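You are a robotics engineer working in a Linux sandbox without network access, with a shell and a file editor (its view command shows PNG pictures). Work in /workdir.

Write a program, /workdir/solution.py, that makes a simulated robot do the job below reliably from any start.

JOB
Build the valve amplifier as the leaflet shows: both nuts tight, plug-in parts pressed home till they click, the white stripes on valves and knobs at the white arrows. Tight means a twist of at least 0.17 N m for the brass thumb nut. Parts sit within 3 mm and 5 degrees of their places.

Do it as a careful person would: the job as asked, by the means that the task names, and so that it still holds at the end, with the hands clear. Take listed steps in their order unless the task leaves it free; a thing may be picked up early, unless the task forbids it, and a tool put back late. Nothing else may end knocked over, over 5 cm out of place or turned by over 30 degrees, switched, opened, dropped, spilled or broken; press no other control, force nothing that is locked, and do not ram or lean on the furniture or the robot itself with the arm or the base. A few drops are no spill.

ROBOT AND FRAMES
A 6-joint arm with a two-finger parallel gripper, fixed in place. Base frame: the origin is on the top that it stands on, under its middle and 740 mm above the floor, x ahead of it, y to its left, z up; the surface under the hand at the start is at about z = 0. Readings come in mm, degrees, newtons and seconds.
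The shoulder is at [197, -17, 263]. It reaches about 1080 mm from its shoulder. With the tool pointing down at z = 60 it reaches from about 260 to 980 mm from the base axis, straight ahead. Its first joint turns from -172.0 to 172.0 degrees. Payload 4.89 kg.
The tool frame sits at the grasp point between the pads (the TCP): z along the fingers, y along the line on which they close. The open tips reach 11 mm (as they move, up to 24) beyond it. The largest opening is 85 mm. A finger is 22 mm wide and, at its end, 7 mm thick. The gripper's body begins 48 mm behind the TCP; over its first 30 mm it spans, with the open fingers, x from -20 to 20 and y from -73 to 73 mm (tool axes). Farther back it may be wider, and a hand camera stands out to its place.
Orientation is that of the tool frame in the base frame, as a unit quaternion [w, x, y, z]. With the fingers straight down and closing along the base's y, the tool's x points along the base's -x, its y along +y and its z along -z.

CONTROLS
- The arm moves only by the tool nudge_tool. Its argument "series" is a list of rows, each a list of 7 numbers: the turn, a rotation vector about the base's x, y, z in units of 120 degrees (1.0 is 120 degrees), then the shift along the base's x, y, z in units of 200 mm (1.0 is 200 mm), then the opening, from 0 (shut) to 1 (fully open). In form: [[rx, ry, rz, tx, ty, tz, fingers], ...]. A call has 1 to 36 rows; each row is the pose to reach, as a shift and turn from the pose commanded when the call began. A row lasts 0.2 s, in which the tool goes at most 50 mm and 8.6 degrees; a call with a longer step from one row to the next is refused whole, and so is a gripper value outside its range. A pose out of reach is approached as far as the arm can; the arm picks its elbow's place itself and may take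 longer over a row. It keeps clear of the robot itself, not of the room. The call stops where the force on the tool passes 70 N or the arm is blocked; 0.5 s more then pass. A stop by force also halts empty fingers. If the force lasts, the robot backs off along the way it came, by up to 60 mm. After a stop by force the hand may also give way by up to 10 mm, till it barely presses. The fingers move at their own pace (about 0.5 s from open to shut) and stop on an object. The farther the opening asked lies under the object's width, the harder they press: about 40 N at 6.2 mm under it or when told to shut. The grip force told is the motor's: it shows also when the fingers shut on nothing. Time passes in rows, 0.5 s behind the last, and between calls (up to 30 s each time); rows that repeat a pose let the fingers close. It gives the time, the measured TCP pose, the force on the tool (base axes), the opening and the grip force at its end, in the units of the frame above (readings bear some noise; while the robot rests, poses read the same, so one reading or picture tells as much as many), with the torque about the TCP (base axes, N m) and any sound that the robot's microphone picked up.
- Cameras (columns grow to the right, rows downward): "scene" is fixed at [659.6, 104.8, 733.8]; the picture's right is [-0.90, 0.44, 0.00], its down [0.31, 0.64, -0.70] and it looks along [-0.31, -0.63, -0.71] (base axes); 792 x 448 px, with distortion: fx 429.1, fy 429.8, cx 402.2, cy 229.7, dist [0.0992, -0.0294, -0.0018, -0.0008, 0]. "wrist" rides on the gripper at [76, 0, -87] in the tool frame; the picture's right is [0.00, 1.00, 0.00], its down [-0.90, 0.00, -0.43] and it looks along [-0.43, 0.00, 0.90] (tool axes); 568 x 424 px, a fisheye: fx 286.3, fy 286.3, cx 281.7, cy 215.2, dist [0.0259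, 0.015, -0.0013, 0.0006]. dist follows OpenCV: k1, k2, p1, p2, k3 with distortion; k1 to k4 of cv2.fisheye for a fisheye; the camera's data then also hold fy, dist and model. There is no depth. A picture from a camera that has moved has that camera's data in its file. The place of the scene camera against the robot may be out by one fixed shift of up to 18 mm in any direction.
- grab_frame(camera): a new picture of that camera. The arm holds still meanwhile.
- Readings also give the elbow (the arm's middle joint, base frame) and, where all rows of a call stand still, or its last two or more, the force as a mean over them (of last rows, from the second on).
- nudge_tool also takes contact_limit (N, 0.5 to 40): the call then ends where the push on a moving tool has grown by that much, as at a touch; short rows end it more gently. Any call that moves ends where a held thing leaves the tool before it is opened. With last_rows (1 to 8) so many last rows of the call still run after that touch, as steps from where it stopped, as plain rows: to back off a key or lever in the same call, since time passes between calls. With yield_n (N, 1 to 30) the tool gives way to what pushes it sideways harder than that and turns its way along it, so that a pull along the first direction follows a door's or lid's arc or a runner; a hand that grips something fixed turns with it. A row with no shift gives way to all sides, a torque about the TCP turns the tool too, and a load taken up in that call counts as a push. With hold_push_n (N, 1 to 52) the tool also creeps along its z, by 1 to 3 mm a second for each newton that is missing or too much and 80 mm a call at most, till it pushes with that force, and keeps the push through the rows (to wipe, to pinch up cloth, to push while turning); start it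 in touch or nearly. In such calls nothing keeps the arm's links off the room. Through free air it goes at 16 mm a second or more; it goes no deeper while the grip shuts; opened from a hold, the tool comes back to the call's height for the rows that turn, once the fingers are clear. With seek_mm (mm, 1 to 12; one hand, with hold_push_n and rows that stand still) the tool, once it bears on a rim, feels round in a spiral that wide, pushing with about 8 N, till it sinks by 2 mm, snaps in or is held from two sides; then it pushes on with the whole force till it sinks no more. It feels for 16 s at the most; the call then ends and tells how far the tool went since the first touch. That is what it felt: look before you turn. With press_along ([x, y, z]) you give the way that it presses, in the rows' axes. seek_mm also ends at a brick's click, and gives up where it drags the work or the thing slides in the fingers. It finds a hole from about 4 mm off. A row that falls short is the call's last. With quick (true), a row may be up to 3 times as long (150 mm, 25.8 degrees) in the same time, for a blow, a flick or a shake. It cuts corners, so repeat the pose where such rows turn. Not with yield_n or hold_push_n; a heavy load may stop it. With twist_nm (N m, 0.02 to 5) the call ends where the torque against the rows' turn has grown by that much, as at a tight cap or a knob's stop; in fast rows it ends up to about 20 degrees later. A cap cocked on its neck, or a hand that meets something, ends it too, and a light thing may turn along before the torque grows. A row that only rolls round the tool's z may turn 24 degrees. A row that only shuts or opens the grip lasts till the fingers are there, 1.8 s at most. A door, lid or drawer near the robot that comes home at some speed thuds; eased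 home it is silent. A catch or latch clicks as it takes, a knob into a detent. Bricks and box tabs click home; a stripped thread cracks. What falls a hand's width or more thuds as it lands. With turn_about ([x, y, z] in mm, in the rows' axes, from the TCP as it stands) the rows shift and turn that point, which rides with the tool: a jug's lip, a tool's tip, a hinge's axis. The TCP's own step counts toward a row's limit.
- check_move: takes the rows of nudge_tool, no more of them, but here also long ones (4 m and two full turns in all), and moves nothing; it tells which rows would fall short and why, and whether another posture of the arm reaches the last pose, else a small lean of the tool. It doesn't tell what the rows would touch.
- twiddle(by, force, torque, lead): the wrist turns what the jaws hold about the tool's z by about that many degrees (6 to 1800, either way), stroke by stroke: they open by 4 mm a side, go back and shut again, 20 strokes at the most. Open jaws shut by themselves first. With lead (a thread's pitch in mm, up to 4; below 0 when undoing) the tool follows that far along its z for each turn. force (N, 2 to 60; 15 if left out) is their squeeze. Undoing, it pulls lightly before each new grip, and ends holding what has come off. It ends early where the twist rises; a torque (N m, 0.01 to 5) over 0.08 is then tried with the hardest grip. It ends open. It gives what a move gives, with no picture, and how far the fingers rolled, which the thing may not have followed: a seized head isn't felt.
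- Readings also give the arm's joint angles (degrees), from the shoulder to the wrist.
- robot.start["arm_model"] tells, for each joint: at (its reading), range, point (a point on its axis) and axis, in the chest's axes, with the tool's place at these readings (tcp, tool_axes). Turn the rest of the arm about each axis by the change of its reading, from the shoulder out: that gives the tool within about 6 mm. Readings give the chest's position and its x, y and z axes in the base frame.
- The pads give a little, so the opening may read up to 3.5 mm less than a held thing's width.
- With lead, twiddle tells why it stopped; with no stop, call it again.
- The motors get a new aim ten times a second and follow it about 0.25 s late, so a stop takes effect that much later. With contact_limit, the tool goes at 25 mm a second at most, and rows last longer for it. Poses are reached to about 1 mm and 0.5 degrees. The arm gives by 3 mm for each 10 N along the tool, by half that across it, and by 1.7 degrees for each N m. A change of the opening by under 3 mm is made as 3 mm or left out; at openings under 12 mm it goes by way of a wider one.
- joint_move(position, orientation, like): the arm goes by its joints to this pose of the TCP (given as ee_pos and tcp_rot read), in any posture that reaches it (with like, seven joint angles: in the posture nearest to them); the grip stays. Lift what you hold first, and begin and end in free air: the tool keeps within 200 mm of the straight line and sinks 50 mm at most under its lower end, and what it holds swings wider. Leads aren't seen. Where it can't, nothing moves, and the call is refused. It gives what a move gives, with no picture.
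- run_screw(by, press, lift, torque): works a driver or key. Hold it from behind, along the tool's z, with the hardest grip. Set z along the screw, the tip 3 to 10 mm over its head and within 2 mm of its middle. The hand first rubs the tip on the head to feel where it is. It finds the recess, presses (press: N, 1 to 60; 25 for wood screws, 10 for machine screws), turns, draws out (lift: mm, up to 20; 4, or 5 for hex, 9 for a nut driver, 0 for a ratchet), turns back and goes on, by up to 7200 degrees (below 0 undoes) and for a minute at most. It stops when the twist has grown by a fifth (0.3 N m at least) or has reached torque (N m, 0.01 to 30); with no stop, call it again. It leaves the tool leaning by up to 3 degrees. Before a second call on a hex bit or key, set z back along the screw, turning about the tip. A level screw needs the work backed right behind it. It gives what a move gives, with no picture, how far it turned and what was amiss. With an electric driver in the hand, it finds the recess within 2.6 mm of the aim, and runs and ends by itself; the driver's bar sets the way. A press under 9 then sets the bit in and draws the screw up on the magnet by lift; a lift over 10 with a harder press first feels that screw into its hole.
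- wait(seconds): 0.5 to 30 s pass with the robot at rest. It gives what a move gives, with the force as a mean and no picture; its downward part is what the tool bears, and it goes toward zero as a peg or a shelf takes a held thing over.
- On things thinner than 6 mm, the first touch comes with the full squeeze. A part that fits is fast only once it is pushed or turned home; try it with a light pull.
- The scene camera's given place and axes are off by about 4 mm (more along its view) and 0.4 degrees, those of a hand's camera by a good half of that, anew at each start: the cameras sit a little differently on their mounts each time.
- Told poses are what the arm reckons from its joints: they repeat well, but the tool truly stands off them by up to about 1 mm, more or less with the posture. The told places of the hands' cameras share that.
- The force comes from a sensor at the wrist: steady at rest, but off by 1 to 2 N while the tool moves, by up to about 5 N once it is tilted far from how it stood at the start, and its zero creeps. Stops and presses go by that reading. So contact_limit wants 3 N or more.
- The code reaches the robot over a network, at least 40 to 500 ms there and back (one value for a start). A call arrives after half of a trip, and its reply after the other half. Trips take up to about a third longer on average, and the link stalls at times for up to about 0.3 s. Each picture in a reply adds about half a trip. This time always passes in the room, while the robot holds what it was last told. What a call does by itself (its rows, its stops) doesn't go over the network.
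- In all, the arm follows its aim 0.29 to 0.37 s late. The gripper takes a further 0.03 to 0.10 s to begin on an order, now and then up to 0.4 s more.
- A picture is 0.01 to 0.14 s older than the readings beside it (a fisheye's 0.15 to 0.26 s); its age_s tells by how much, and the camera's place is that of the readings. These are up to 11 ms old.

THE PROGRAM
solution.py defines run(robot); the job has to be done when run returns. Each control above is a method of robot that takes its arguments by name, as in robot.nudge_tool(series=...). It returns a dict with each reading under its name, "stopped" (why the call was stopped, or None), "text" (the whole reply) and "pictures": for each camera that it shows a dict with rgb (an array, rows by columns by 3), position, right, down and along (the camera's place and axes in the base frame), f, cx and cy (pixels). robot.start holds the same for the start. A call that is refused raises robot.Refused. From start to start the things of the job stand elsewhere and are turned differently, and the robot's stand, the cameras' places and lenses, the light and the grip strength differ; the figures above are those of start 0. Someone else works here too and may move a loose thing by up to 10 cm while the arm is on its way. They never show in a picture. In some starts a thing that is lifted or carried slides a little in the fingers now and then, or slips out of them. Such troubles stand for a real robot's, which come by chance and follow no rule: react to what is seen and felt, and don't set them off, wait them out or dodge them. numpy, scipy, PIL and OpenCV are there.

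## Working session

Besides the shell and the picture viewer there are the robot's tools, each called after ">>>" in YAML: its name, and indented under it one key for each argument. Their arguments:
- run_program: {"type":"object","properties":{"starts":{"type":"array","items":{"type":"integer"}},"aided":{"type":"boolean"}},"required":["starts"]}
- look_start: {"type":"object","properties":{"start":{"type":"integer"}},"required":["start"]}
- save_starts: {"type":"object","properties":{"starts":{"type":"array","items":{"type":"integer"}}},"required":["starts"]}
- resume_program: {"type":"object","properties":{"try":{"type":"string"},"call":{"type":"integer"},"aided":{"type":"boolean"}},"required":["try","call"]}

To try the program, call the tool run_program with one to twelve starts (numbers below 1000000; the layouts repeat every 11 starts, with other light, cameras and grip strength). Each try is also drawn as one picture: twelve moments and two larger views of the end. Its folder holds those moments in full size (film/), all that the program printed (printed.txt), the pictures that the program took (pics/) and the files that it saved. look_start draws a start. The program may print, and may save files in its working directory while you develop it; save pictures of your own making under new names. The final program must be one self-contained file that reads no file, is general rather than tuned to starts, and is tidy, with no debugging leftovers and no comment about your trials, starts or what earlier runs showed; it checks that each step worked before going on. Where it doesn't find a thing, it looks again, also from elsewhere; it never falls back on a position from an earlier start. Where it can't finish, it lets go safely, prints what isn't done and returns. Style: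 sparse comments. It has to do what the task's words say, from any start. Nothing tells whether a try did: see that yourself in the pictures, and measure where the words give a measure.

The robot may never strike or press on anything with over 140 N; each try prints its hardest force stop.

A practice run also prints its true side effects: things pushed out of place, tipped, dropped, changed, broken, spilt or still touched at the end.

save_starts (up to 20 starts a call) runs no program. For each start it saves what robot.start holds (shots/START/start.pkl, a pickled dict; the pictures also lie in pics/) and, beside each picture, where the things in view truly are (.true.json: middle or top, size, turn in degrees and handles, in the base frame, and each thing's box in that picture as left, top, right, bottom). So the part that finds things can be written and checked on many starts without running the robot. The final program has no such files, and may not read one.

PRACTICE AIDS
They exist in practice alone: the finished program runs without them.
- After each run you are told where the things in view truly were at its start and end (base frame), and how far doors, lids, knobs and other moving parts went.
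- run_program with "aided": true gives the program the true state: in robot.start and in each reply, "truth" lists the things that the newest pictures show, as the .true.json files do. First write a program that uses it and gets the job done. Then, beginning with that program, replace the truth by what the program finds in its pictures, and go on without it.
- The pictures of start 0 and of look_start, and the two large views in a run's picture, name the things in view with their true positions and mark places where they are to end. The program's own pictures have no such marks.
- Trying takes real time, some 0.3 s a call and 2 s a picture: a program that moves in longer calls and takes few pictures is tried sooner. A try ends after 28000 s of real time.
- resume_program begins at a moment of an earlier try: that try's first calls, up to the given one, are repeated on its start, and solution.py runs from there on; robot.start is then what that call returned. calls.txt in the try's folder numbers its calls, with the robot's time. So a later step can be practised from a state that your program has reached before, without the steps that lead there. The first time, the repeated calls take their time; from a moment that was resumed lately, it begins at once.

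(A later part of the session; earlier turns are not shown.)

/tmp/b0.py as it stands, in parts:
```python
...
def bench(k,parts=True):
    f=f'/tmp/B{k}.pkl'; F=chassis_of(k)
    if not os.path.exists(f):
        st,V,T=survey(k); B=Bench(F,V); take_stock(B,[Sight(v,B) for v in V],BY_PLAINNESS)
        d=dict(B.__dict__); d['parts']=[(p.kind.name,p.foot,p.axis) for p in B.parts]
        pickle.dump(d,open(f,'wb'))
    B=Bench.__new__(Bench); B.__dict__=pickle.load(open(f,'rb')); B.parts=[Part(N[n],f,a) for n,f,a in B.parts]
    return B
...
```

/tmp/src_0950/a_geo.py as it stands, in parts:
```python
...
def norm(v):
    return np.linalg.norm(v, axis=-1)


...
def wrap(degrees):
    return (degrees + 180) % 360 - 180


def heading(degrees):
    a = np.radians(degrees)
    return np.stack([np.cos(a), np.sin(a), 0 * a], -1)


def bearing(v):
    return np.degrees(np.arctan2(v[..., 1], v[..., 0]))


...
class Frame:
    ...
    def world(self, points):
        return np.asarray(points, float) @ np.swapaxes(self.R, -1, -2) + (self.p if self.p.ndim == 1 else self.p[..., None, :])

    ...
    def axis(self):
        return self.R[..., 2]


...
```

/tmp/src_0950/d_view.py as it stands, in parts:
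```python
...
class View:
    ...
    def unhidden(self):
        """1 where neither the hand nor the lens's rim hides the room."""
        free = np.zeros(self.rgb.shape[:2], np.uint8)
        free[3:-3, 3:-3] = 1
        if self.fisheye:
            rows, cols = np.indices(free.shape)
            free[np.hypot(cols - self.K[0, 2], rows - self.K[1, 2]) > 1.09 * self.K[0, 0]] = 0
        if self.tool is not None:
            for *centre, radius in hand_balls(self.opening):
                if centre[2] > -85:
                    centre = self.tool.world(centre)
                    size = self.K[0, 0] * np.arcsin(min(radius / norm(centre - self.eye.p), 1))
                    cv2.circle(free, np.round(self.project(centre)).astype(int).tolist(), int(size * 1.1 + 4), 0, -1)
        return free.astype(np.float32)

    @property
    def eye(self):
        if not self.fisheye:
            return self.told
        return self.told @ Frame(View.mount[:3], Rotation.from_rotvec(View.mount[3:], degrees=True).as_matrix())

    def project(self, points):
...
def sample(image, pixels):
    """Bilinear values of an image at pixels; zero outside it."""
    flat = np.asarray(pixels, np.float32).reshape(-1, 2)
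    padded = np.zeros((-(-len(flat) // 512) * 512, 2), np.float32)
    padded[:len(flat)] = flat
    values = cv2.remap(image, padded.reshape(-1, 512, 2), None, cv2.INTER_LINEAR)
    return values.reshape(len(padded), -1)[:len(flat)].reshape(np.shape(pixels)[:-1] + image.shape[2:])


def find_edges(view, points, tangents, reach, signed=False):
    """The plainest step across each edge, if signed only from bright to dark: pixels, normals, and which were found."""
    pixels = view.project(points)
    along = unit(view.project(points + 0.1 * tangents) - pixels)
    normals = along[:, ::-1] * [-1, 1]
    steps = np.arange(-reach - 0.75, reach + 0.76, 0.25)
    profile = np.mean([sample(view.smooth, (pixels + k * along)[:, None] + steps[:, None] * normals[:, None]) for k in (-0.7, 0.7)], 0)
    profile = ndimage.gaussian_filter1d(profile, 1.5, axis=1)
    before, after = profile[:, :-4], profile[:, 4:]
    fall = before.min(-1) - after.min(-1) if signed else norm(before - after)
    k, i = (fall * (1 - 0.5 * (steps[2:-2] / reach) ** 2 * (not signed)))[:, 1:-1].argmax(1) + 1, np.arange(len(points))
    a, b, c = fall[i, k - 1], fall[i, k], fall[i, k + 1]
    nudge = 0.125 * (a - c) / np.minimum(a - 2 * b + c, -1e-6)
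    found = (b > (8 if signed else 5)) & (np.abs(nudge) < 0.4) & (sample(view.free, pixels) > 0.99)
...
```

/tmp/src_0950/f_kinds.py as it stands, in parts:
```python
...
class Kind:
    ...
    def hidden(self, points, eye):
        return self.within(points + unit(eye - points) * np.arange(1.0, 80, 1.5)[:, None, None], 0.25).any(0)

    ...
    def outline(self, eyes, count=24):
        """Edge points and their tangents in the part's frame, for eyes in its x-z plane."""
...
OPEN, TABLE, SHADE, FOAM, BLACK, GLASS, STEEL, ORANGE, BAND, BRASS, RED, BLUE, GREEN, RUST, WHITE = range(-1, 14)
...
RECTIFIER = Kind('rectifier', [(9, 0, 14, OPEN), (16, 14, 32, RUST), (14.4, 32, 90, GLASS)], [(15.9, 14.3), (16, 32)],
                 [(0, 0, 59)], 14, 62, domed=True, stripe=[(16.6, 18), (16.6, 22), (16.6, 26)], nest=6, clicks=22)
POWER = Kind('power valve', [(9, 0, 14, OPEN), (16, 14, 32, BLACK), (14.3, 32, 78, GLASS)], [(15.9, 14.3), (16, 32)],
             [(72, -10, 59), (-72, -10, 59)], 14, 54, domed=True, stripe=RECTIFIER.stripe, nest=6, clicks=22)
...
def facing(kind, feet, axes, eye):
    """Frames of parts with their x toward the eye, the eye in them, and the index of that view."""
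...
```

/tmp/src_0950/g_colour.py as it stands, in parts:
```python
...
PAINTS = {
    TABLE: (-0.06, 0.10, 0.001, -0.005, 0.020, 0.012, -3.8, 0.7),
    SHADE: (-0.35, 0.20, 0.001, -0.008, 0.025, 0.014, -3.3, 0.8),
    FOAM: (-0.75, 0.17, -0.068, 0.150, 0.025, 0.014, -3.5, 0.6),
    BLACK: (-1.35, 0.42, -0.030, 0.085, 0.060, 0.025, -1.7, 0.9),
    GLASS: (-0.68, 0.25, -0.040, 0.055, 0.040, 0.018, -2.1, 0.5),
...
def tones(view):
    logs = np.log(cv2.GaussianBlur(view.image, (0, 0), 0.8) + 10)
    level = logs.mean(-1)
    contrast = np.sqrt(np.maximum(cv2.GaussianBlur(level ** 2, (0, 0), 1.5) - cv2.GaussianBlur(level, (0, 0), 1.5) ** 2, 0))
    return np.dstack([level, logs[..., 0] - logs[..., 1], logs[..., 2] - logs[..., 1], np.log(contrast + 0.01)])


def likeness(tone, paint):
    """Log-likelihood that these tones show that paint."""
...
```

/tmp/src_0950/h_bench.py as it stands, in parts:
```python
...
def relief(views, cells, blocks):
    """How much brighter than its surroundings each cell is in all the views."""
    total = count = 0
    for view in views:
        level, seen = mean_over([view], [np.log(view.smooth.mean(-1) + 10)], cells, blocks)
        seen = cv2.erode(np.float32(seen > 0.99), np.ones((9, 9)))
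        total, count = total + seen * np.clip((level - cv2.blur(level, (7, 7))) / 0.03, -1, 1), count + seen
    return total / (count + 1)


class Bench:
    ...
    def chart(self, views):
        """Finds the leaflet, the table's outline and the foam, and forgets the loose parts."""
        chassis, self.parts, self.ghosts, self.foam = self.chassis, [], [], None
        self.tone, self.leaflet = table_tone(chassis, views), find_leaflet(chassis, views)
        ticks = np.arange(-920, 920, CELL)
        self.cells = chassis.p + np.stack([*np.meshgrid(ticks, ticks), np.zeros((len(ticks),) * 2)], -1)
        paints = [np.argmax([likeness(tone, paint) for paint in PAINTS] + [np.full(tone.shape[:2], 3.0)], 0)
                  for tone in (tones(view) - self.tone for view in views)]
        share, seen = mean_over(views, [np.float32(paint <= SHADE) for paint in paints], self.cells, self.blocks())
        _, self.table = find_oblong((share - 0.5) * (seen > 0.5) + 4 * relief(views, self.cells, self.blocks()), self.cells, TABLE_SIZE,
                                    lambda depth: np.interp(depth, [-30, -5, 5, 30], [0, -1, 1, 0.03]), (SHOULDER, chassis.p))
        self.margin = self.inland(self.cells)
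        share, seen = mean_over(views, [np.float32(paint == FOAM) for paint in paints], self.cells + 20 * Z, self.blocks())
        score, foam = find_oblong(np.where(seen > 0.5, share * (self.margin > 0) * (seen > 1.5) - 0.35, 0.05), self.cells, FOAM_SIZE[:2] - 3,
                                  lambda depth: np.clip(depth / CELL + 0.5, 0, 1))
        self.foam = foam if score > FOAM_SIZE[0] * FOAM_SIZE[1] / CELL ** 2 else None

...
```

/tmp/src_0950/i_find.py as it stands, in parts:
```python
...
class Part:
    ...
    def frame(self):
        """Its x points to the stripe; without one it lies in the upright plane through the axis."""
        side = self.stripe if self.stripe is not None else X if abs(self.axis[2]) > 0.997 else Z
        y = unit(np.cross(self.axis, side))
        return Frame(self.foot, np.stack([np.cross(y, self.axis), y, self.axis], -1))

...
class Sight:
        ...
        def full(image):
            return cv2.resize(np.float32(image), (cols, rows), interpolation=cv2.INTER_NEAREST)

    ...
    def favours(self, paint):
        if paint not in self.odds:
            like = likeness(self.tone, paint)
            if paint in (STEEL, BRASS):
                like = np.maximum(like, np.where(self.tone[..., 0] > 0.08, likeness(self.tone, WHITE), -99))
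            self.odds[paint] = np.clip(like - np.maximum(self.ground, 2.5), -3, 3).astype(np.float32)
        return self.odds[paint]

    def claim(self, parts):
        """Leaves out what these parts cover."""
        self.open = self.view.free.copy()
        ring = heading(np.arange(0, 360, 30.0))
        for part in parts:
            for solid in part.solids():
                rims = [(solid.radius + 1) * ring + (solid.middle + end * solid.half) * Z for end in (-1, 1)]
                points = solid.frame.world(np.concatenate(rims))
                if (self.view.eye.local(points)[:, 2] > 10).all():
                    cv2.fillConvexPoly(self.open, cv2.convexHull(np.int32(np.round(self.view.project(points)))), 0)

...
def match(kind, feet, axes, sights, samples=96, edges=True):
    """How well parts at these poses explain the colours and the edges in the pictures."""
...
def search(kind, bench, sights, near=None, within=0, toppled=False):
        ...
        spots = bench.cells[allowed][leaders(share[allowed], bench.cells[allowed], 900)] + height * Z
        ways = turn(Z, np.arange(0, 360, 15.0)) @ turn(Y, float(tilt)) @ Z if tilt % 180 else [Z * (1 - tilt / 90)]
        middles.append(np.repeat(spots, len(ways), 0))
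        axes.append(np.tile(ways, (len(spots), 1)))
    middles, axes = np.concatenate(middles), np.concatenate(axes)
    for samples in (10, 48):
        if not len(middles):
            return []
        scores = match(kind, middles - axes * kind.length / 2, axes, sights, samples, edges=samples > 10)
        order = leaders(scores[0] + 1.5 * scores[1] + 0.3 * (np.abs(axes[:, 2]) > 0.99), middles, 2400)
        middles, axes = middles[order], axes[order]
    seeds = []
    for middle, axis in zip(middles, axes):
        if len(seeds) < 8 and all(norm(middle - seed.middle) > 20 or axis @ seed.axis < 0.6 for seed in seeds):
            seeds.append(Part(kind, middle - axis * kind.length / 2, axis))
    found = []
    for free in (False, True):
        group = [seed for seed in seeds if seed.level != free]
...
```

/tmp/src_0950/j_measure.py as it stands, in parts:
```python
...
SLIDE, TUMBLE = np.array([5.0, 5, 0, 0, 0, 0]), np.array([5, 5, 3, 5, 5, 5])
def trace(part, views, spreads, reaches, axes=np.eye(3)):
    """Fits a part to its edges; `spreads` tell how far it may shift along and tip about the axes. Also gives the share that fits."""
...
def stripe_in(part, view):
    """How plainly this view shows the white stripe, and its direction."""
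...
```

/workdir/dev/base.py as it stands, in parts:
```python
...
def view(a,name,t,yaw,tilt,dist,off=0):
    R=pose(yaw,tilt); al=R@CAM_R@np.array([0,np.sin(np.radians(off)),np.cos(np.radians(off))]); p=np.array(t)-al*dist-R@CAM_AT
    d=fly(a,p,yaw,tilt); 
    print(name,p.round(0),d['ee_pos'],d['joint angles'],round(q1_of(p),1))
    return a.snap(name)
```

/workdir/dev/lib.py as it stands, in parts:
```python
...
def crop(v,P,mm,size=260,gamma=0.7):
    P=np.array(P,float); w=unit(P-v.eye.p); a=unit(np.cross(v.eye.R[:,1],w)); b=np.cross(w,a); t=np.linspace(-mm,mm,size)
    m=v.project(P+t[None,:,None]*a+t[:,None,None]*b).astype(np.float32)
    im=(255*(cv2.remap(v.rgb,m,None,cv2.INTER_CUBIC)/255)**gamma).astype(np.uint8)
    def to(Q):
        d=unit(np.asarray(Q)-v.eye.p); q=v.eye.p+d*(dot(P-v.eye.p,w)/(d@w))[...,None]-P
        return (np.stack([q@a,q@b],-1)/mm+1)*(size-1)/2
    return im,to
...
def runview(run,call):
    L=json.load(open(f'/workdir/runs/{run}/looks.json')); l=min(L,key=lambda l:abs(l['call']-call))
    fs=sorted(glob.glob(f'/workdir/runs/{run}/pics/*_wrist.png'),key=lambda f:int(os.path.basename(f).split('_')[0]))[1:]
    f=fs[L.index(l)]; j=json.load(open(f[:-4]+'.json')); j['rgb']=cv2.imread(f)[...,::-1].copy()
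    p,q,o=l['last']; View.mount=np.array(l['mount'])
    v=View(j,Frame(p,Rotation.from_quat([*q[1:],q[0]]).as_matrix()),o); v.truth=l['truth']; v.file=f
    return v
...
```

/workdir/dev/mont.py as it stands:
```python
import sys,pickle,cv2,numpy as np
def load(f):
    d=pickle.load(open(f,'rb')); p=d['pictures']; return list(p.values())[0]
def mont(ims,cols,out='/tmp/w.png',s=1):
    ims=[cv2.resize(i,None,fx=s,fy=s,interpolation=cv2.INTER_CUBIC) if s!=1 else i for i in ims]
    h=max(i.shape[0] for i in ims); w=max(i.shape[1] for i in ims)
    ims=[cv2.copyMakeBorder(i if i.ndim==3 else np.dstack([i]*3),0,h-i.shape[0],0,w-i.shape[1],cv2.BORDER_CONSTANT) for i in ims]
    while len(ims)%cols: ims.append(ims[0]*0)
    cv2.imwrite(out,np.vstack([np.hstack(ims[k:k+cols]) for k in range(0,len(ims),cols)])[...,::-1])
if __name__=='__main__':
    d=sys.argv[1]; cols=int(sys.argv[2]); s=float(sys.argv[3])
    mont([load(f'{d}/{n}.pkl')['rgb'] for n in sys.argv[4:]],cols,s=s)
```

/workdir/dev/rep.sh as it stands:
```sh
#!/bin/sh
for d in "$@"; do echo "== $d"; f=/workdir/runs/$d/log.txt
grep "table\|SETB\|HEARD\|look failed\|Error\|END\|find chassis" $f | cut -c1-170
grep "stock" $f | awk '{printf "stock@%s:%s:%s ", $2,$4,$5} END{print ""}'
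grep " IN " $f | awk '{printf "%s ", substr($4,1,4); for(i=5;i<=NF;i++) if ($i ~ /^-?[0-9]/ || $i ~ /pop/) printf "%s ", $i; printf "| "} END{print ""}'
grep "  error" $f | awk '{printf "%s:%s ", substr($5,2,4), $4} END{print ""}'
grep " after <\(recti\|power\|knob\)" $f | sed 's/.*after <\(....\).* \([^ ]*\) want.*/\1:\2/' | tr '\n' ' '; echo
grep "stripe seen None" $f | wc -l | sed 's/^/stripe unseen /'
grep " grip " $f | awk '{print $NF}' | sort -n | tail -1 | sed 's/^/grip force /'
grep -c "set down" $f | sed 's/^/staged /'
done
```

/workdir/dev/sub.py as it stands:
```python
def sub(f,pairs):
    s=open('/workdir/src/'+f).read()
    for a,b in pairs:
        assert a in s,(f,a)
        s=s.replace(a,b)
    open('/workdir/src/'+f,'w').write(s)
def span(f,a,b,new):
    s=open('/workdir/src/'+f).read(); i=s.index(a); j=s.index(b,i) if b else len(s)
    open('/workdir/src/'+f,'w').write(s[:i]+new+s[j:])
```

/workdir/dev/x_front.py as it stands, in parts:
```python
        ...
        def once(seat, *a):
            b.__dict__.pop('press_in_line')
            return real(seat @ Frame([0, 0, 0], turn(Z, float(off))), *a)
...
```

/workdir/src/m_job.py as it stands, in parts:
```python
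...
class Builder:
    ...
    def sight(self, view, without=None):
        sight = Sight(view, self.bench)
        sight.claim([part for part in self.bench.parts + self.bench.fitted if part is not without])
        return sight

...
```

>>> run_program:
  starts: [44,28,31,32]
  aided: true

```text
start 44: the program ran to its end; ended at 379 s after 227 calls; force stops 0; side effects: none; picture: runs/024_start44/film.png
truly, at the start (base frame, mm): amplifier chassis middle [370.0, -625.0, 52.0], turned -177.0 degrees; ring transformer middle [189.0, -964.0, 14.0], turned -25.0 degrees; clamp plate middle [139.0, -522.0, 6.0], turned -172.0 degrees; ring transformer middle [88.0, -858.0, 14.0], turned -10.0 degrees; clamp plate middle [111.0, -644.0, 6.0], turned -136.0 degrees; red damper ring middle [492.0, -165.0, 6.0], turned -84.0 degrees; red damper ring middle [220.0, -480.0, 6.0], turned 99.0 degrees; brass thumb nut middle [428.0, -783.0, 7.0], turned -50.0 degrees; brass thumb nut middle [238.0, -785.0, 7.0], turned -158.0 degrees; power valve middle [295.0, -472.0, 46.0], turned 20.0 degrees; driver valve middle [254.0, -374.0, 29.0], turned 103.0 degrees; blue capacitor middle [366.0, -868.0, 23.0], turned -78.0 degrees; black knob middle [350.0, -236.0, 9.0], turned 81.0 degrees; power valve middle [208.0, -422.0, 46.0], turned -73.0 degrees; driver valve middle [254.0, -265.0, 42.0], turned 90.0 degrees; blue capacitor middle [219.0, -875.0, 23.0], turned -107.0 degrees
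truly, at the end (base frame, mm): amplifier chassis middle [370.0, -625.0, 52.0], turned -177.0 degrees; ring transformer middle [189.0, -964.0, 14.0], turned -25.0 degrees; clamp plate middle [139.0, -522.0, 6.0], turned -172.0 degrees; ring transformer middle [88.0, -858.0, 14.0], turned -10.0 degrees; clamp plate middle [111.0, -644.0, 6.0], turned -136.0 degrees; red damper ring middle [492.0, -165.0, 6.0], turned -84.0 degrees; red damper ring middle [220.0, -480.0, 6.0], turned 99.0 degrees; brass thumb nut middle [428.0, -783.0, 7.0], turned -50.0 degrees; brass thumb nut middle [238.0, -785.0, 7.0], turned -158.0 degrees; power valve middle [298.0, -621.0, 105.0], turned -177.0 degrees; driver valve middle [327.0, -567.0, 89.0], turned 107.0 degrees; blue capacitor middle [366.0, -868.0, 23.0], turned -78.0 degrees; black knob middle [350.0, -236.0, 9.0], turned 81.0 degrees; power valve middle [442.0, -612.0, 105.0], turned -177.0 degrees; driver valve middle [254.0, -265.0, 42.0], turned 90.0 degrees; blue capacitor middle [219.0, -875.0, 23.0], turned -107.0 degrees

start 28: the program ran to its end; ended at 1493 s after 712 calls; force stops 0; side effects: none; picture: runs/024_start28/film.png
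truly, at the start (base frame, mm): amplifier chassis middle [243.0, -557.0, 52.0], turned 91.0 degrees; ring transformer middle [218.0, -786.0, 14.0], turned 160.0 degrees; clamp plate middle [98.0, -947.0, 6.0], turned -151.0 degrees; ring transformer middle [123.0, -770.0, 14.0], turned 138.0 degrees; clamp plate middle [457.0, -892.0, 6.0], turned 69.0 degrees; red damper ring middle [318.0, -117.0, 6.0], turned 139.0 degrees; red damper ring middle [199.0, -130.0, 6.0], turned 91.0 degrees; brass thumb nut middle [499.0, -711.0, 7.0], turned 38.0 degrees; brass thumb nut middle [317.0, -860.0, 7.0], turned 39.0 degrees; power valve middle [145.0, -341.0, 52.0], turned 85.0 degrees; driver valve middle [278.0, -323.0, 10.0], turned 92.0 degrees; blue capacitor middle [382.0, -606.0, 23.0], turned 24.0 degrees; black knob middle [359.0, -307.0, 9.0], turned 118.0 degrees; power valve middle [151.0, -272.0, 52.0], turned 85.0 degrees; driver valve middle [218.0, -277.0, 42.0], turned 85.0 degrees; blue capacitor middle [205.0, -924.0, 23.0], turned -153.0 degrees
truly, at the end (base frame, mm): amplifier chassis middle [243.0, -557.0, 52.0], turned 91.0 degrees; ring transformer middle [189.0, -453.0, 72.0], turned 160.0 degrees; clamp plate middle [189.0, -453.0, 92.0], turned -149.0 degrees; ring transformer middle [193.0, -663.0, 72.0], turned 139.0 degrees; clamp plate middle [193.0, -663.0, 92.0], turned 53.0 degrees; red damper ring middle [304.0, -596.0, 73.0], turned -173.0 degrees; red damper ring middle [302.0, -516.0, 73.0], turned 124.0 degrees; brass thumb nut middle [193.0, -663.0, 104.0], turned -142.0 degrees; brass thumb nut middle [189.0, -453.0, 104.0], turned -141.0 degrees; power valve middle [250.0, -485.0, 105.0], turned 92.0 degrees; driver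 valve middle [304.0, -596.0, 89.0], turned 15.0 degrees; blue capacitor middle [182.0, -515.0, 81.0], turned -5.0 degrees; black knob middle [299.0, -441.0, 70.0], turned 92.0 degrees; power valve middle [252.0, -629.0, 105.0], turned 91.0 degrees; driver valve middle [302.0, -516.0, 89.0], turned 132.0 degrees; blue capacitor middle [184.0, -601.0, 81.0], turned -152.0 degrees

start 31: the program ran to its end; ended at 1629 s after 750 calls; force stops 0; side effects: none; picture: runs/024_start31/film.png
truly, at the start (base frame, mm): amplifier chassis middle [425.0, -501.0, 52.0], turned 5.0 degrees; ring transformer middle [295.0, -905.0, 14.0], turned -171.0 degrees; clamp plate middle [369.0, -707.0, 6.0], turned -14.0 degrees; ring transformer middle [222.0, -710.0, 14.0], turned -150.0 degrees; clamp plate middle [211.0, -613.0, 6.0], turned 129.0 degrees; red damper ring middle [417.0, -166.0, 6.0], turned -135.0 degrees; red damper ring middle [434.0, -331.0, 6.0], turned 21.0 degrees; brass thumb nut middle [341.0, -821.0, 7.0], turned 132.0 degrees; brass thumb nut middle [506.0, -803.0, 7.0], turned -125.0 degrees; power valve middle [164.0, -389.0, 46.0], turned 22.0 degrees; driver valve middle [367.0, -330.0, 29.0], turned -112.0 degrees; blue capacitor middle [307.0, -668.0, 23.0], turned -66.0 degrees; black knob middle [489.0, -300.0, 9.0], turned 47.0 degrees; power valve middle [265.0, -270.0, 52.0], turned 88.0 degrees; driver valve middle [393.0, -250.0, 10.0], turned -93.0 degrees; blue capacitor middle [425.0, -816.0, 23.0], turned -167.0 degrees
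truly, at the end (base frame, mm): amplifier chassis middle [424.0, -499.0, 52.0], turned 5.0 degrees; ring transformer middle [315.0, -456.0, 72.0], turned -151.0 degrees; clamp plate middle [315.0, -457.0, 92.0], turned -9.0 degrees; ring transformer middle [524.0, -438.0, 72.0], turned -114.0 degrees; clamp plate middle [525.0, -439.0, 92.0], turned 170.0 degrees; red damper ring middle [390.0, -563.0, 73.0], turned -160.0 degrees; red damper ring middle [469.0, -556.0, 73.0], turned 10.0 degrees; brass thumb nut middle [524.0, -438.0, 104.0], turned -25.0 degrees; brass thumb nut middle [315.0, -456.0, 104.0], turned 80.0 degrees; power valve middle [353.0, -513.0, 105.0], turned 5.0 degrees; driver valve middle [469.0, -555.0, 89.0], turned -122.0 degrees; blue capacitor middle [462.0, -436.0, 81.0], turned -31.0 degrees; black knob middle [544.0, -547.0, 70.0], turned 5.0 degrees; power valve middle [497.0, -501.0, 105.0], turned 4.0 degrees; driver valve middle [390.0, -562.0, 89.0], turned -148.0 degrees; blue capacitor middle [376.0, -444.0, 81.0], turned -117.0 degrees

start 32: the program ran to its end; ended at 1433 s after 684 calls; force stops 0; side effects: none; picture: runs/024_start32/film.png
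truly, at the start (base frame, mm): amplifier chassis middle [285.0, -520.0, 52.0], turned -176.0 degrees; ring transformer middle [394.0, -700.0, 14.0], turned -1.0 degrees; clamp plate middle [232.0, -862.0, 6.0], turned 122.0 degrees; ring transformer middle [184.0, -695.0, 14.0], turned 106.0 degrees; clamp plate middle [210.0, -970.0, 6.0], turned 13.0 degrees; red damper ring middle [432.0, -215.0, 6.0], turned 178.0 degrees; red damper ring middle [382.0, -293.0, 6.0], turned -107.0 degrees; brass thumb nut middle [518.0, -680.0, 7.0], turned -74.0 degrees; brass thumb nut middle [426.0, -902.0, 7.0], turned 34.0 degrees; power valve middle [217.0, -396.0, 37.0], turned 42.0 degrees; driver valve middle [305.0, -335.0, 42.0], turned 90.0 degrees; blue capacitor middle [269.0, -698.0, 23.0], turned 134.0 degrees; black knob middle [454.0, -356.0, 9.0], turned 109.0 degrees; power valve middle [102.0, -359.0, 46.0], turned -78.0 degrees; driver valve middle [305.0, -265.0, 42.0], turned 90.0 degrees; blue capacitor middle [492.0, -744.0, 23.0], turned -80.0 degrees
truly, at the end (base frame, mm): amplifier chassis middle [285.0, -519.0, 52.0], turned -176.0 degrees; ring transformer middle [393.0, -564.0, 72.0], turned 32.0 degrees; clamp plate middle [184.0, -577.0, 92.0], turned 126.0 degrees; ring transformer middle [184.0, -578.0, 72.0], turned 139.0 degrees; clamp plate middle [392.0, -565.0, 92.0], turned 31.0 degrees; red damper ring middle [321.0, -457.0, 73.0], turned 151.0 degrees; red damper ring middle [241.0, -463.0, 73.0], turned -133.0 degrees; brass thumb nut middle [183.0, -578.0, 104.0], turned 95.0 degrees; brass thumb nut middle [393.0, -565.0, 104.0], turned -132.0 degrees; power valve middle [356.0, -507.0, 105.0], turned -177.0 degrees;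 driver valve middle [241.0, -462.0, 89.0], turned 79.0 degrees; blue capacitor middle [246.0, -582.0, 81.0], turned -177.0 degrees; black knob middle [166.0, -469.0, 70.0], turned -177.0 degrees; power valve middle [212.0, -516.0, 105.0], turned -176.0 degrees; driver valve middle [321.0, -457.0, 89.0], turned 94.0 degrees; blue capacitor middle [332.0, -577.0, 81.0], turned -31.0 degrees
```

```bash
cd /workdir && dev/rep.sh 024_start44 024_start28 024_start31 024_start32; grep -h "front" runs/024_start*/log.txt | cut -c1-170; cat runs/024_*/printed.txt
```

```text
== 024_start44
37s #30 find chassis [ 370.77 -627.09    0.  ] 0.93
37s #30 table [549.36  98.82 262.9 ] [ -77.73 -211.96    0.  ] [ 220.13 -266.98    0.  ] True [ 5.09 -0.   -0.13  0.  ]
156s #82 HEARD pop
232s #133 HEARD pop
316s #186 HEARD pop
379s #227 END cpu 50.59
stock@#30:0:18 
rect 0.10 | powe 0.20 | powe 0.30 | driv 0.10 | 
rect:5.95 rect:-0.07 rect:-6.21 rect:0.36 powe:-5.07 powe:0.02 powe:5.60 powe:0.08 powe:4.55 powe:0.16 powe:-3.75 powe:-0.03 
rect:-0.27 powe:-0.52 powe:-0.05 
stripe unseen 0
grip force 35.40
staged 0
== 024_start28
46s #30 find chassis [ 240.95 -557.51    0.  ] 0.94
46s #30 table [548.54  98.27 262.9 ] [ -8.97 -82.67   0.  ] [ 186.59 -274.9     0.  ] True [ 5.42  0.04 -0.14  0.  ]
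1493s #712 END cpu 93.74
stock@#30:0:18 
ring -0.20 | ring 0.20 | clam -0.10 | clam -0.10 | thum -0.80 | thum 1.20 | fuse -0.80 | capa -0.00 | capa -0.60 | rect -0.00 | powe 0.40 | powe -0.04 | driv 0.10 | driv 0.10 | damp -0.40 | damp -0.10 | knob 0.00 | knob -0.00 | 
rect:-0.25 rect:-0.57 powe:-0.36 powe:-0.59 powe:-0.06 powe:0.25 knob:0.46 knob:0.49 knob:0.02 knob:-0.19 
rect:1.13 powe:0.10 powe:-1.12 knob:1.59 knob:0.06 
stripe unseen 0
grip force 31.20
staged 5
== 024_start31
40s #30 find chassis [ 425.15 -498.9     0.  ] 0.93
40s #30 table [551.65 149.95 262.9 ] [  52.75 -215.2     0.  ] [ 299.96 -272.35    0.  ] True [ 5.23  0.05 -0.21  0.  ]
111s #50 SETBACK the ring transformer has been moved | None [ 222.  -709.9   57.2]
1629s #750 END cpu 100.74
stock@#30:0:18 
ring -0.10 | ring -0.40 | clam -0.20 | clam -0.30 | thum -2.10 | thum -2.60 | fuse -0.50 | capa -1.00 | capa -0.80 | rect -0.00 | powe 0.40 | powe 0.50 | driv 0.40 | driv -0.00 | damp 0.10 | damp -0.10 | knob 0.40 | knob 0.40 | 
rect:-0.40 rect:-0.83 powe:0.68 powe:1.56 powe:-0.44 powe:-0.31 knob:0.05 knob:0.20 knob:0.16 knob:0.45 
rect:0.87 powe:-2.37 powe:-0.06 knob:0.48 knob:-0.34 
stripe unseen 0
grip force 36.30
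staged 4
== 024_start32
40s #30 find chassis [ 284.94 -522.12    0.  ] 0.95
40s #30 table [549.06 149.66 262.9 ] [ 26.93 -75.28   0.  ] [ 272.59 -266.      0.  ] True [ 5.31  0.13 -0.22  0.  ]
1433s #684 END cpu 98.66
stock@#30:0:18 
ring 0.10 | ring 0.30 | clam 0.20 | clam 0.10 | thum -2.30 | thum 0.90 | fuse -0.70 | capa -0.30 | capa -0.10 | rect -0.05 | powe 0.00 | powe 0.20 | driv -0.10 | driv 0.00 | damp -0.20 | damp -0.30 | knob 0.00 | knob 0.20 | 
rect:-1.13 rect:-0.50 powe:0.01 powe:-0.27 powe:-0.07 powe:-0.16 knob:0.52 knob:0.50 knob:0.19 knob:0.32 
rect:3.48 powe:-0.15 powe:-0.95 knob:-0.25 knob:-0.22 
stripe unseen 0
grip force 36.40
staged 4
952s #387 front 1.20 1.09 <recti [ 241.5 -557.4  111.2] s0.0> -1.13
1001s #421 front 0.29 1.13 <power [ 250.1 -485.3  105.2] s0.0 T[-0.1  0.3 -0.2] y2> -1.02
1050s #454 front -0.82 1.06 <power [ 252.4 -629.2  105.2] s0.0 T[-0.4  0.2 -0.2] y1> -1.07
1119s #461 front 1.56 -85.06 <recti [ 424.5 -497.4  111.2] s0.0> -4.42
1183s #497 front -2.29 -85.04 <power [ 497.3 -501.   105.2] s0.0 T[-0.3 -0.  -0.1] y-86> -5.53
1258s #538 front 0.05 -85.05 <power [ 353.8 -513.7  105.2] s0.0 T[-0.8  0.7 -0.2] y-85> -5.06
899s #376 front 2.05 93.74 <recti [ 285.1 -522.1  111.2] s0.0> -3.85
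1014s #438 front -0.26 93.74 <power [ 212.7 -516.8  105.2] s0.0 T[-0.7  0.8 -0.1] y-266> -3.79
1130s #498 front -0.93 93.75 <power [ 356.2 -507.2  105.2] s0.0 T[-0.2  0.2 -0.2] y-267> -3.80
143s #74 front 6.60 93.34 <recti [ 370.4 -627.4  111.2] s0.0> -3.53
168s #90 front -0.19 93.34 <recti [ 370.4 -627.4  111.2] s0.0> -3.40
219s #124 front -5.80 93.36 <power [ 297.9 -621.3  105.2] s0.0 T[ 0.1  0.3 -0.2] y88> -3.61
244s #141 front -0.57 93.36 <power [ 297.9 -621.3  105.2] s0.0 T[ 0.1  0.3 -0.2] y-267> -2.94
302s #176 front 3.64 93.29 <power [ 441.7 -612.9  105.2] s0.0 T[ 0.3 -0.1 -0.2] y-263> -3.12
328s #194 front 0.09 93.29 <power [ 441.7 -612.9  105.2] s0.0 T[ 0.3  0.9 -0.2] y-267> -3.21
```

```bash
cd /workdir && cat > /tmp/s0.py <<'E'
exec(open('/workdir/dev/lib.py').read())
log=lambda *a:None
ims=[]
for run,c,p,b,K in (('024_start32',376,(285.1,-522.1),93.74,RECTIFIER),('024_start31',461,(424.5,-497.4),-85.06,RECTIFIER),('024_start31',497,(497.3,-501),-85.04,POWER),('024_start28',387,(241.5,-557.4),1.09,RECTIFIER),('024_start44',90,(370.4,-627.4),93.34,RECTIFIER),('024_start28',421,(250.1,-485.3),1.13,POWER)):
    v=runview(run,c)
    part=Part(K,[*p,59],stripe=heading(b))
    q=trace(part,[v],SLIDE/3,(3,2,1.5))[0]
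    s,w=stripe_in(q,v); s0,w0=stripe_in(part,v)
    print(run,c,'shift',part.frame.R.T@(q.foot-part.foot),'traced',round(wrap(bearing(w)-b),2),'at seat',round(wrap(bearing(w0)-b),2),round(s,2))
    im,to=crop(v,part.foot+18*Z+8*heading(b),26,480)
    for P in [part.frame.world([16.6,0,z]) for z in (16,22,28)]+[part.frame.world([r,0,3]) for r in (24,28,32)]: cv2.circle(im,np.int32(to(P)*8).tolist(),12,(255,0,255),-1,cv2.LINE_AA,3)
    fr,e,_=facing(K,q.foot[None],q.axis[None],v.eye.p); pts,_,sh=[c[0] for c in K.outline(e,48)]
    for P in to(fr[0].world(pts[sh&~K.hidden(pts,e[0])])): cv2.circle(im,np.int32(P*8).tolist(),8,(0,255,0),-1,cv2.LINE_AA,3)
    ims.append(im)
mont(ims,3)
E
python3 /tmp/s0.py
```

```text
024_start32 376 shift [-0.85 -0.27  0.  ] traced 1.66 at seat 0.48 1.32
024_start31 461 shift [-0.45 -0.11  0.  ] traced 1.67 at seat 1.16 0.97
024_start31 497 shift [-0.73  0.55  0.  ] traced -2.31 at seat -0.53 0.81
024_start28 387 shift [-1.05  0.22  0.  ] traced 1.27 at seat 2.0 1.12
024_start44 90 shift [-0.15  0.04  0.  ] traced -0.16 at seat -0.05 1.17
024_start28 421 shift [-0.91  0.33  0.  ] traced 0.24 at seat 1.33 1.16
```

View /tmp/w.png

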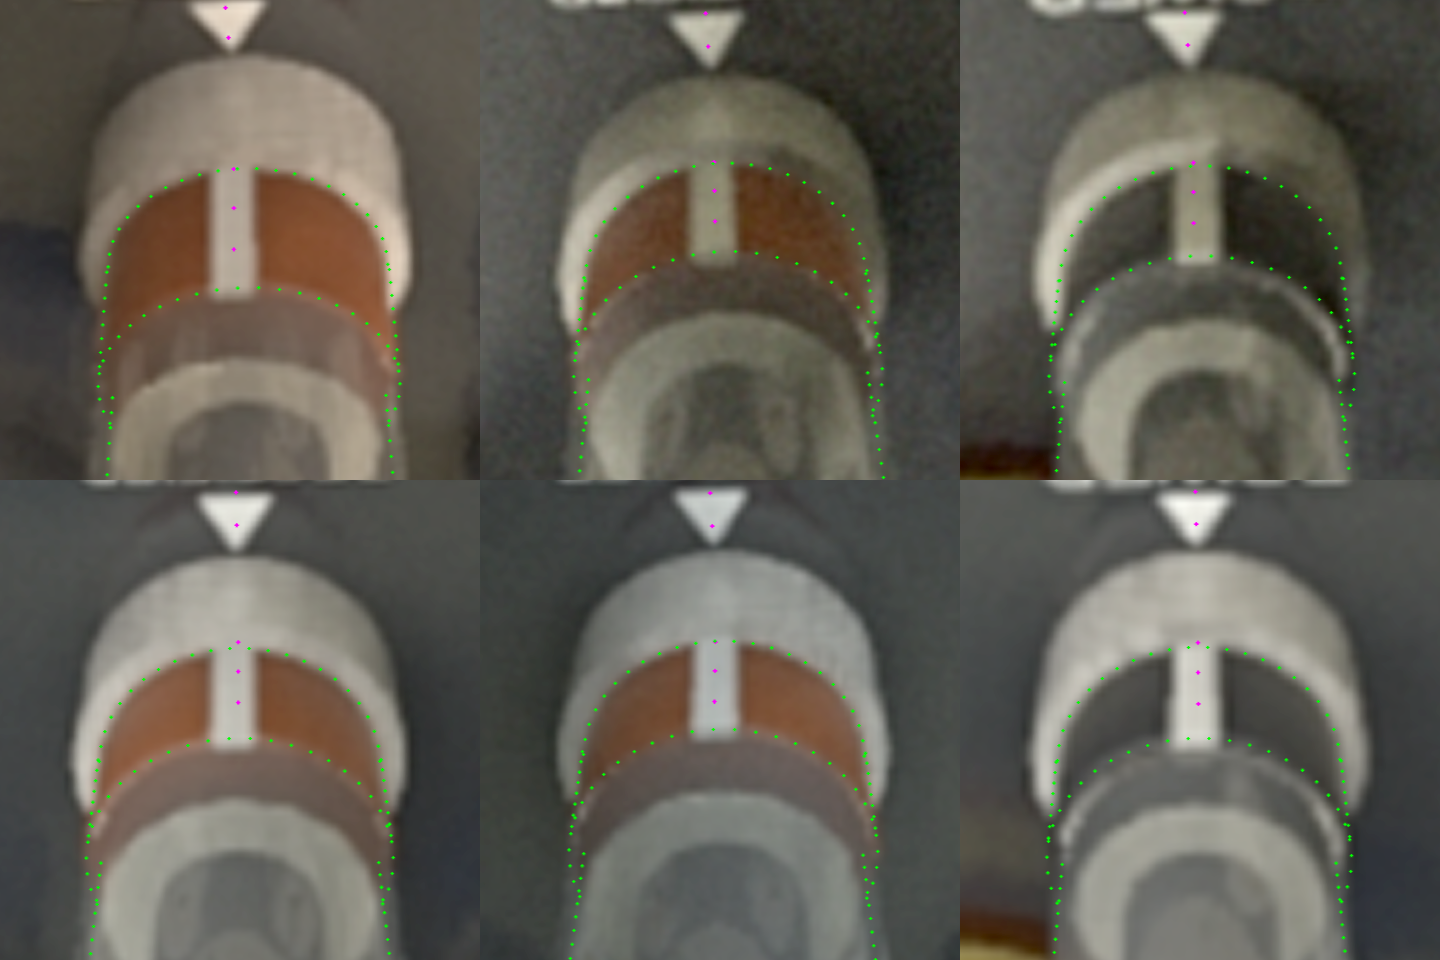

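```bash
cd /workdir && grep -n "\.image\b\|\.smooth\|\.free\b\|\.open\b\|\.plain\|\.logs\|\.depth\|favours\|\.ground\|\.tone\b" src/*.py | cut -c1-210
```

```text
src/d_view.py:13:        self.image = self.rgb.astype(np.float32)
src/d_view.py:14:        self.smooth = cv2.GaussianBlur(self.image, (0, 0), 0.6)
src/d_view.py:15:        self.free = self.unhidden()
src/d_view.py:74:    profile = np.mean([sample(view.smooth, (pixels + k * along)[:, None] + steps[:, None] * normals[:, None]) for k in (-0.7, 0.7)], 0)
src/d_view.py:81:    found = (b > (8 if signed else 5)) & (np.abs(nudge) < 0.4) & (sample(view.free, pixels) > 0.99)
src/e_chassis.py:15:        top = sample(view.image.min(-1) + 25, view.project(plane))
src/e_chassis.py:62:            in_sight = sample(view.free, view.project(world)) > 0.99
src/g_colour.py:24:    logs = np.log(cv2.GaussianBlur(view.image, (0, 0), 0.8) + 10)
src/h_bench.py:17:        clear = sample(view.free, pixels)
src/h_bench.py:27:    found = np.concatenate([sample(tones(view), view.project(points))[sample(view.free, view.project(points)) > 0.99] for view in views])
src/h_bench.py:37:        keys, notes = sift.detectAndCompute(grey, cv2.resize(np.uint8(view.free), grey.shape[::-1]))
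src/h_bench.py:89:        level, seen = mean_over([view], [np.log(view.smooth.mean(-1) + 10)], cells, blocks)
src/h_bench.py:105:        self.tone, self.leaflet = table_tone(chassis, views), find_leaflet(chassis, views)
src/h_bench.py:109:                  for tone in (tones(view) - self.tone for view in views)]
src/i_find.py:42:        self.view, self.eye, self.tone, self.odds = view, view.eye.p, tones(view) - bench.tone, {}
src/i_find.py:43:        self.logs = np.log(view.smooth + 25)
src/i_find.py:44:        rows, cols = view.free.shape
src/i_find.py:58:        self.depth = cv2.dilate(full(hits.min(0)), None)
src/i_find.py:59:        like = {paint: likeness(self.tone, paint) for paint in (TABLE, SHADE, FOAM, BLACK, GLASS, STEEL, RUST, WHITE)}
src/i_find.py:61:        self.ground = np.select([table, foam, dark], [np.maximum(like[TABLE], like[SHADE]), like[FOAM], np.maximum(like[FOAM], like[BLACK])],
src/i_find.py:63:        self.plain = np.float32(table | dark)
src/i_find.py:64:        self.open = view.free
src/i_find.py:66:    def favours(self, paint):
src/i_find.py:68:            like = likeness(self.tone, paint)
src/i_find.py:70:                like = np.maximum(like, np.where(self.tone[..., 0] > 0.08, likeness(self.tone, WHITE), -99))
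src/i_find.py:71:            self.odds[paint] = np.clip(like - np.maximum(self.ground, 2.5), -3, 3).astype(np.float32)
src/i_find.py:76:        self.open = self.view.free.copy()
src/i_find.py:83:                    cv2.fillConvexPoly(self.open, cv2.convexHull(np.int32(np.round(self.view.project(points)))), 0)
src/i_find.py:86:        return sample(self.open, pixels) * (norm(points - self.eye) < sample(self.depth, pixels) + 6)
src/i_find.py:107:            odds = sum((paints == paint) * sample(sight.favours(paint), pixels) for paint in np.unique(paints))
src/i_find.py:108:            sums[:2, i] += weight * [(odds * shown).mean(1), (shown * (0.4 + 0.6 * sample(sight.plain, pixels))).mean(1)]
src/i_find.py:115:            across, lengthwise = [norm(sample(sight.logs, pixels + d) - sample(sight.logs, pixels - d)) for d in (along[..., ::-1] * [1, -1], along)]
src/i_find.py:195:    hints = [np.float32(np.max([sight.favours(paint) for paint in paints], 0) > 0.3) * sight.open for sight in sights]
src/j_measure.py:29:            total += (sample(view.free, pixels) > 0.99).sum()
src/j_measure.py:39:    ring, white, ridges = heading(angles) @ frame.R.T, np.log(view.smooth.min(-1) + 15), []
src/j_measure.py:61:        levels = sample(view.smooth.min(-1), view.project(points))
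src/j_measure.py:91:    levels = [np.log(sample(view.smooth, view.project(face)).mean(-1) + 25) for view in views]
src/m_job.py:61:        log('table', self.bench.table.local(SHOULDER), self.bench.table.local(chassis.p), self.bench.foam and self.bench.foam.p, bool(self.bench.leaflet), self.bench.tone)  #dbg
```

```bash
cd /workdir && cat > /tmp/e.py <<'E'
exec(open('/workdir/dev/sub.py').read())
sub('d_view.py',[
('''        self.image = self.rgb.astype(np.float32)
        self.smooth = cv2.GaussianBlur(self.image, (0, 0), 0.6)
        self.free = self.unhidden()
''','''        self.free = self.unhidden()

    def smooth(self, blur=0.6):
        return cv2.GaussianBlur(np.float32(self.rgb), (0, 0), blur)
'''),
('        return free.astype(np.float32)\n','        return free\n'),
('''cv2.INTER_LINEAR)
    return values.reshape(len(padded), -1)[:len(flat)].reshape(np.shape(pixels)[:-1] + image.shape[2:])
''','''cv2.INTER_LINEAR)
    return np.float32(values).reshape(len(padded), -1)[:len(flat)].reshape(np.shape(pixels)[:-1] + image.shape[2:])


class Layer:
    """An image packed into bytes, since many are kept at once."""

    def __init__(self, image, low, high):
        self.low, self.step = low, (high - low) / 255
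        self.packed = np.uint8((np.clip(image, low, high) - low) / self.step + 0.5)

    def at(self, pixels):
        return self.low + self.step * sample(self.packed, pixels)

    def above(self, value):
        return self.packed > (value - self.low) / self.step
'''),
('''    profile = np.mean([sample(view.smooth, (pixels + k * along)[:, None] + steps[:, None] * normals[:, None]) for k in (-0.7, 0.7)], 0)
''','''    profile = sample(view.smooth(), [(pixels + k * along)[:, None] + steps[:, None] * normals[:, None] for k in (-0.7, 0.7)]).mean(0)
'''),
('(sample(view.free, pixels) > 0.99)','(sample(view.free, pixels) > 0)'),
])
sub('e_chassis.py',[
('''        top = sample(view.image.min(-1) + 25, view.project(plane))
''','''        whiteness = np.float32(view.rgb.min(-1)) + 25
        top = np.concatenate([sample(whiteness, view.project(band)) for band in np.array_split(plane, 16)])
'''),
('view.project(world)) > 0.99','view.project(world)) > 0'),
])
sub('g_colour.py',[('cv2.GaussianBlur(view.image, (0, 0), 0.8)','view.smooth(0.8)')])
sub('h_bench.py',[
('view.project(points)) > 0.99]','view.project(points)) > 0]'),
('cv2.resize(np.uint8(view.free), ','cv2.resize(view.free, '),
('view.smooth.mean','view.smooth().mean'),
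('np.float32(seen > 0.99)','np.float32(seen > 0)'),
('''        paints = [np.argmax([likeness(tone, paint) for paint in PAINTS] + [np.full(tone.shape[:2], 3.0)], 0)
                  for tone in (tones(view) - self.tone for view in views)]
''','''        paints = [np.uint8(np.argmax([likeness(tone, paint) for paint in PAINTS] + [np.full_like(tone[..., 0], 3)], 0))
                  for tone in (tones(view) - self.tone for view in views)]
'''),
('[np.float32(paint <= SHADE) for paint in paints]','(np.float32(paint <= SHADE) for paint in paints)'),
('[np.float32(paint == FOAM) for paint in paints]','(np.float32(paint == FOAM) for paint in paints)'),
])
sub('i_find.py',[
('''        self.view, self.eye, self.tone, self.odds = view, view.eye.p, tones(view) - bench.tone, {}
        self.logs = np.log(view.smooth + 25)
''','''        self.view, self.eye, self.open = view, view.eye.p, view.free
        self.logs = Layer(np.log(view.smooth() + 25), 3.2, 5.65)
'''),
('''            odds = sum((paints == paint) * sample(sight.favours(paint), pixels) for paint in np.unique(paints))''',
 '''            odds = sum((paints == paint) * sight.odds[paint].at(pixels) for paint in np.unique(paints))'''),
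('''norm(sample(sight.logs, pixels + d) - sample(sight.logs, pixels - d))''','''norm(sight.logs.at(pixels + d) - sight.logs.at(pixels - d))'''),
('''    hints = [np.float32(np.max([sight.favours(paint) for paint in paints], 0) > 0.3) * sight.open for sight in sights]''',
 '''    hints = [np.any([sight.odds[paint].above(0.3) for paint in paints], 0) * sight.open for sight in sights]'''),
('''        scores = match(kind, middles - axes * kind.length / 2, axes, sights, samples, edges=samples > 10)
''','''        batches = np.array_split(np.arange(len(axes)), 1 + len(axes) * samples // 50000)
        scores = np.hstack([match(kind, middles[i] - axes[i] * kind.length / 2, axes[i], sights, samples, samples > 10) for i in batches])
'''),
])
span('i_find.py','        self.depth = cv2.dilate','    def claim(self','''        self.depth = np.uint16(cv2.dilate(full(hits.min(0)), None) + 0.5)
        table, foam, dark = [cv2.erode(full(mask), np.ones((7, 7))) > 0 for mask in (table, foam, dark)]
        self.plain, tone = np.uint8(table | dark), tones(view) - bench.tone
        like = {paint: likeness(tone, paint) for paint in PAINTS}
        ground = np.select([table, foam, dark], [np.maximum(like[TABLE], like[SHADE]), like[FOAM], np.maximum(like[FOAM], like[BLACK])],
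                           np.max([like[paint] for paint in (TABLE, SHADE, FOAM, BLACK, GLASS, STEEL, RUST, WHITE)], 0))
        for metal in (STEEL, BRASS):
            like[metal] = np.maximum(like[metal], np.where(tone[..., 0] > 0.08, like[WHITE], -99))
        self.odds = {paint: Layer(like[paint] - np.maximum(ground, 2.5), -3, 3) for paint in range(BLACK, WHITE)}

''')
sub('j_measure.py',[
('(sample(view.free, pixels) > 0.99).sum()','sample(view.free, pixels).sum()'),
('view.smooth.min','view.smooth().min'),('sample(view.smooth, ','sample(view.smooth(), '),
])
E
python3 /tmp/e.py && ./mk.sh && python3 /tmp/m1.py 023_start25 | tee /tmp/m1_new.txt
```

```text
2003 solution.py
import {'VmHWM': 93, 'VmRSS': 93, 'RssAnon': 45} 0.6
views {'VmHWM': 123, 'VmRSS': 114, 'RssAnon': 63} 1.1
spot {'VmHWM': 148, 'VmRSS': 133, 'RssAnon': 79} 1.7
survey_poses {'VmHWM': 142, 'VmRSS': 142, 'RssAnon': 88} 1.8
find {'VmHWM': 149, 'VmRSS': 126, 'RssAnon': 70} 3.5
bench {'VmHWM': 253, 'VmRSS': 158, 'RssAnon': 98} 23.3
prepare {'VmHWM': 167, 'VmRSS': 167, 'RssAnon': 107} 27.7
sights {'VmHWM': 243, 'VmRSS': 243, 'RssAnon': 183} 30.8
stock {'VmHWM': 244, 'VmRSS': 244, 'RssAnon': 183} 49.3
ring  [ 287.5 -992.3   14. ] [0. 0. 1.] 5.45
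ring  [ -22.3 -824.5   14. ] [0. 0. 1.] 5.23
capac [ 277.1 -695.    22.5] [0. 0. 1.] 5.87
capac [  51.1 -626.3   22.5] [0. 0. 1.] 5.5
fuse  [ 327.2 -277.    13.9] [0. 0. 1.] 5.39
thumb [ 294.1 -579.4    7. ] [0. 0. 1.] 6.18
thumb [ 322.7 -634.8    7. ] [0. 0. 1.] 6.14
dampe [  56.8 -494.6    6. ] [0. 0. 1.] 6.87
dampe [ 302.6 -217.     6. ] [0. 0. 1.] 6.41
recti [268.  -38.3  15. ] [-0.97  0.23 -0.03] 5.0
power [   2.  -274.6   16.3] [ 0.05 -1.    0.  ] 4.43
power [ 125.3 -265.9   34. ] [-0.17 -0.99 -0.01] 3.9
knob [ 455.9 -243.2    9. ] [0. 0. 1.] 7.2
knob [ 438. -141.    9.] [0. 0. 1.] 7.13
clamp [ 200.  -595.2    5.5] [0. 0. 1.] 6.27
clamp [ 123.8 -768.8    5.5] [0. 0. 1.] 6.04
drive [ 205.4 -214.8   41.5] [0. 0. 1.] 4.55
drive [ 243.2 -249.4   28.5] [0. 0. 1.] 3.93
del {'VmHWM': 244, 'VmRSS': 244, 'RssAnon': 183} 49.3
viewpoint {'VmHWM': 244, 'VmRSS': 244, 'RssAnon': 183} 49.4
staging {'VmHWM': 245, 'VmRSS': 245, 'RssAnon': 183} 53.7
```

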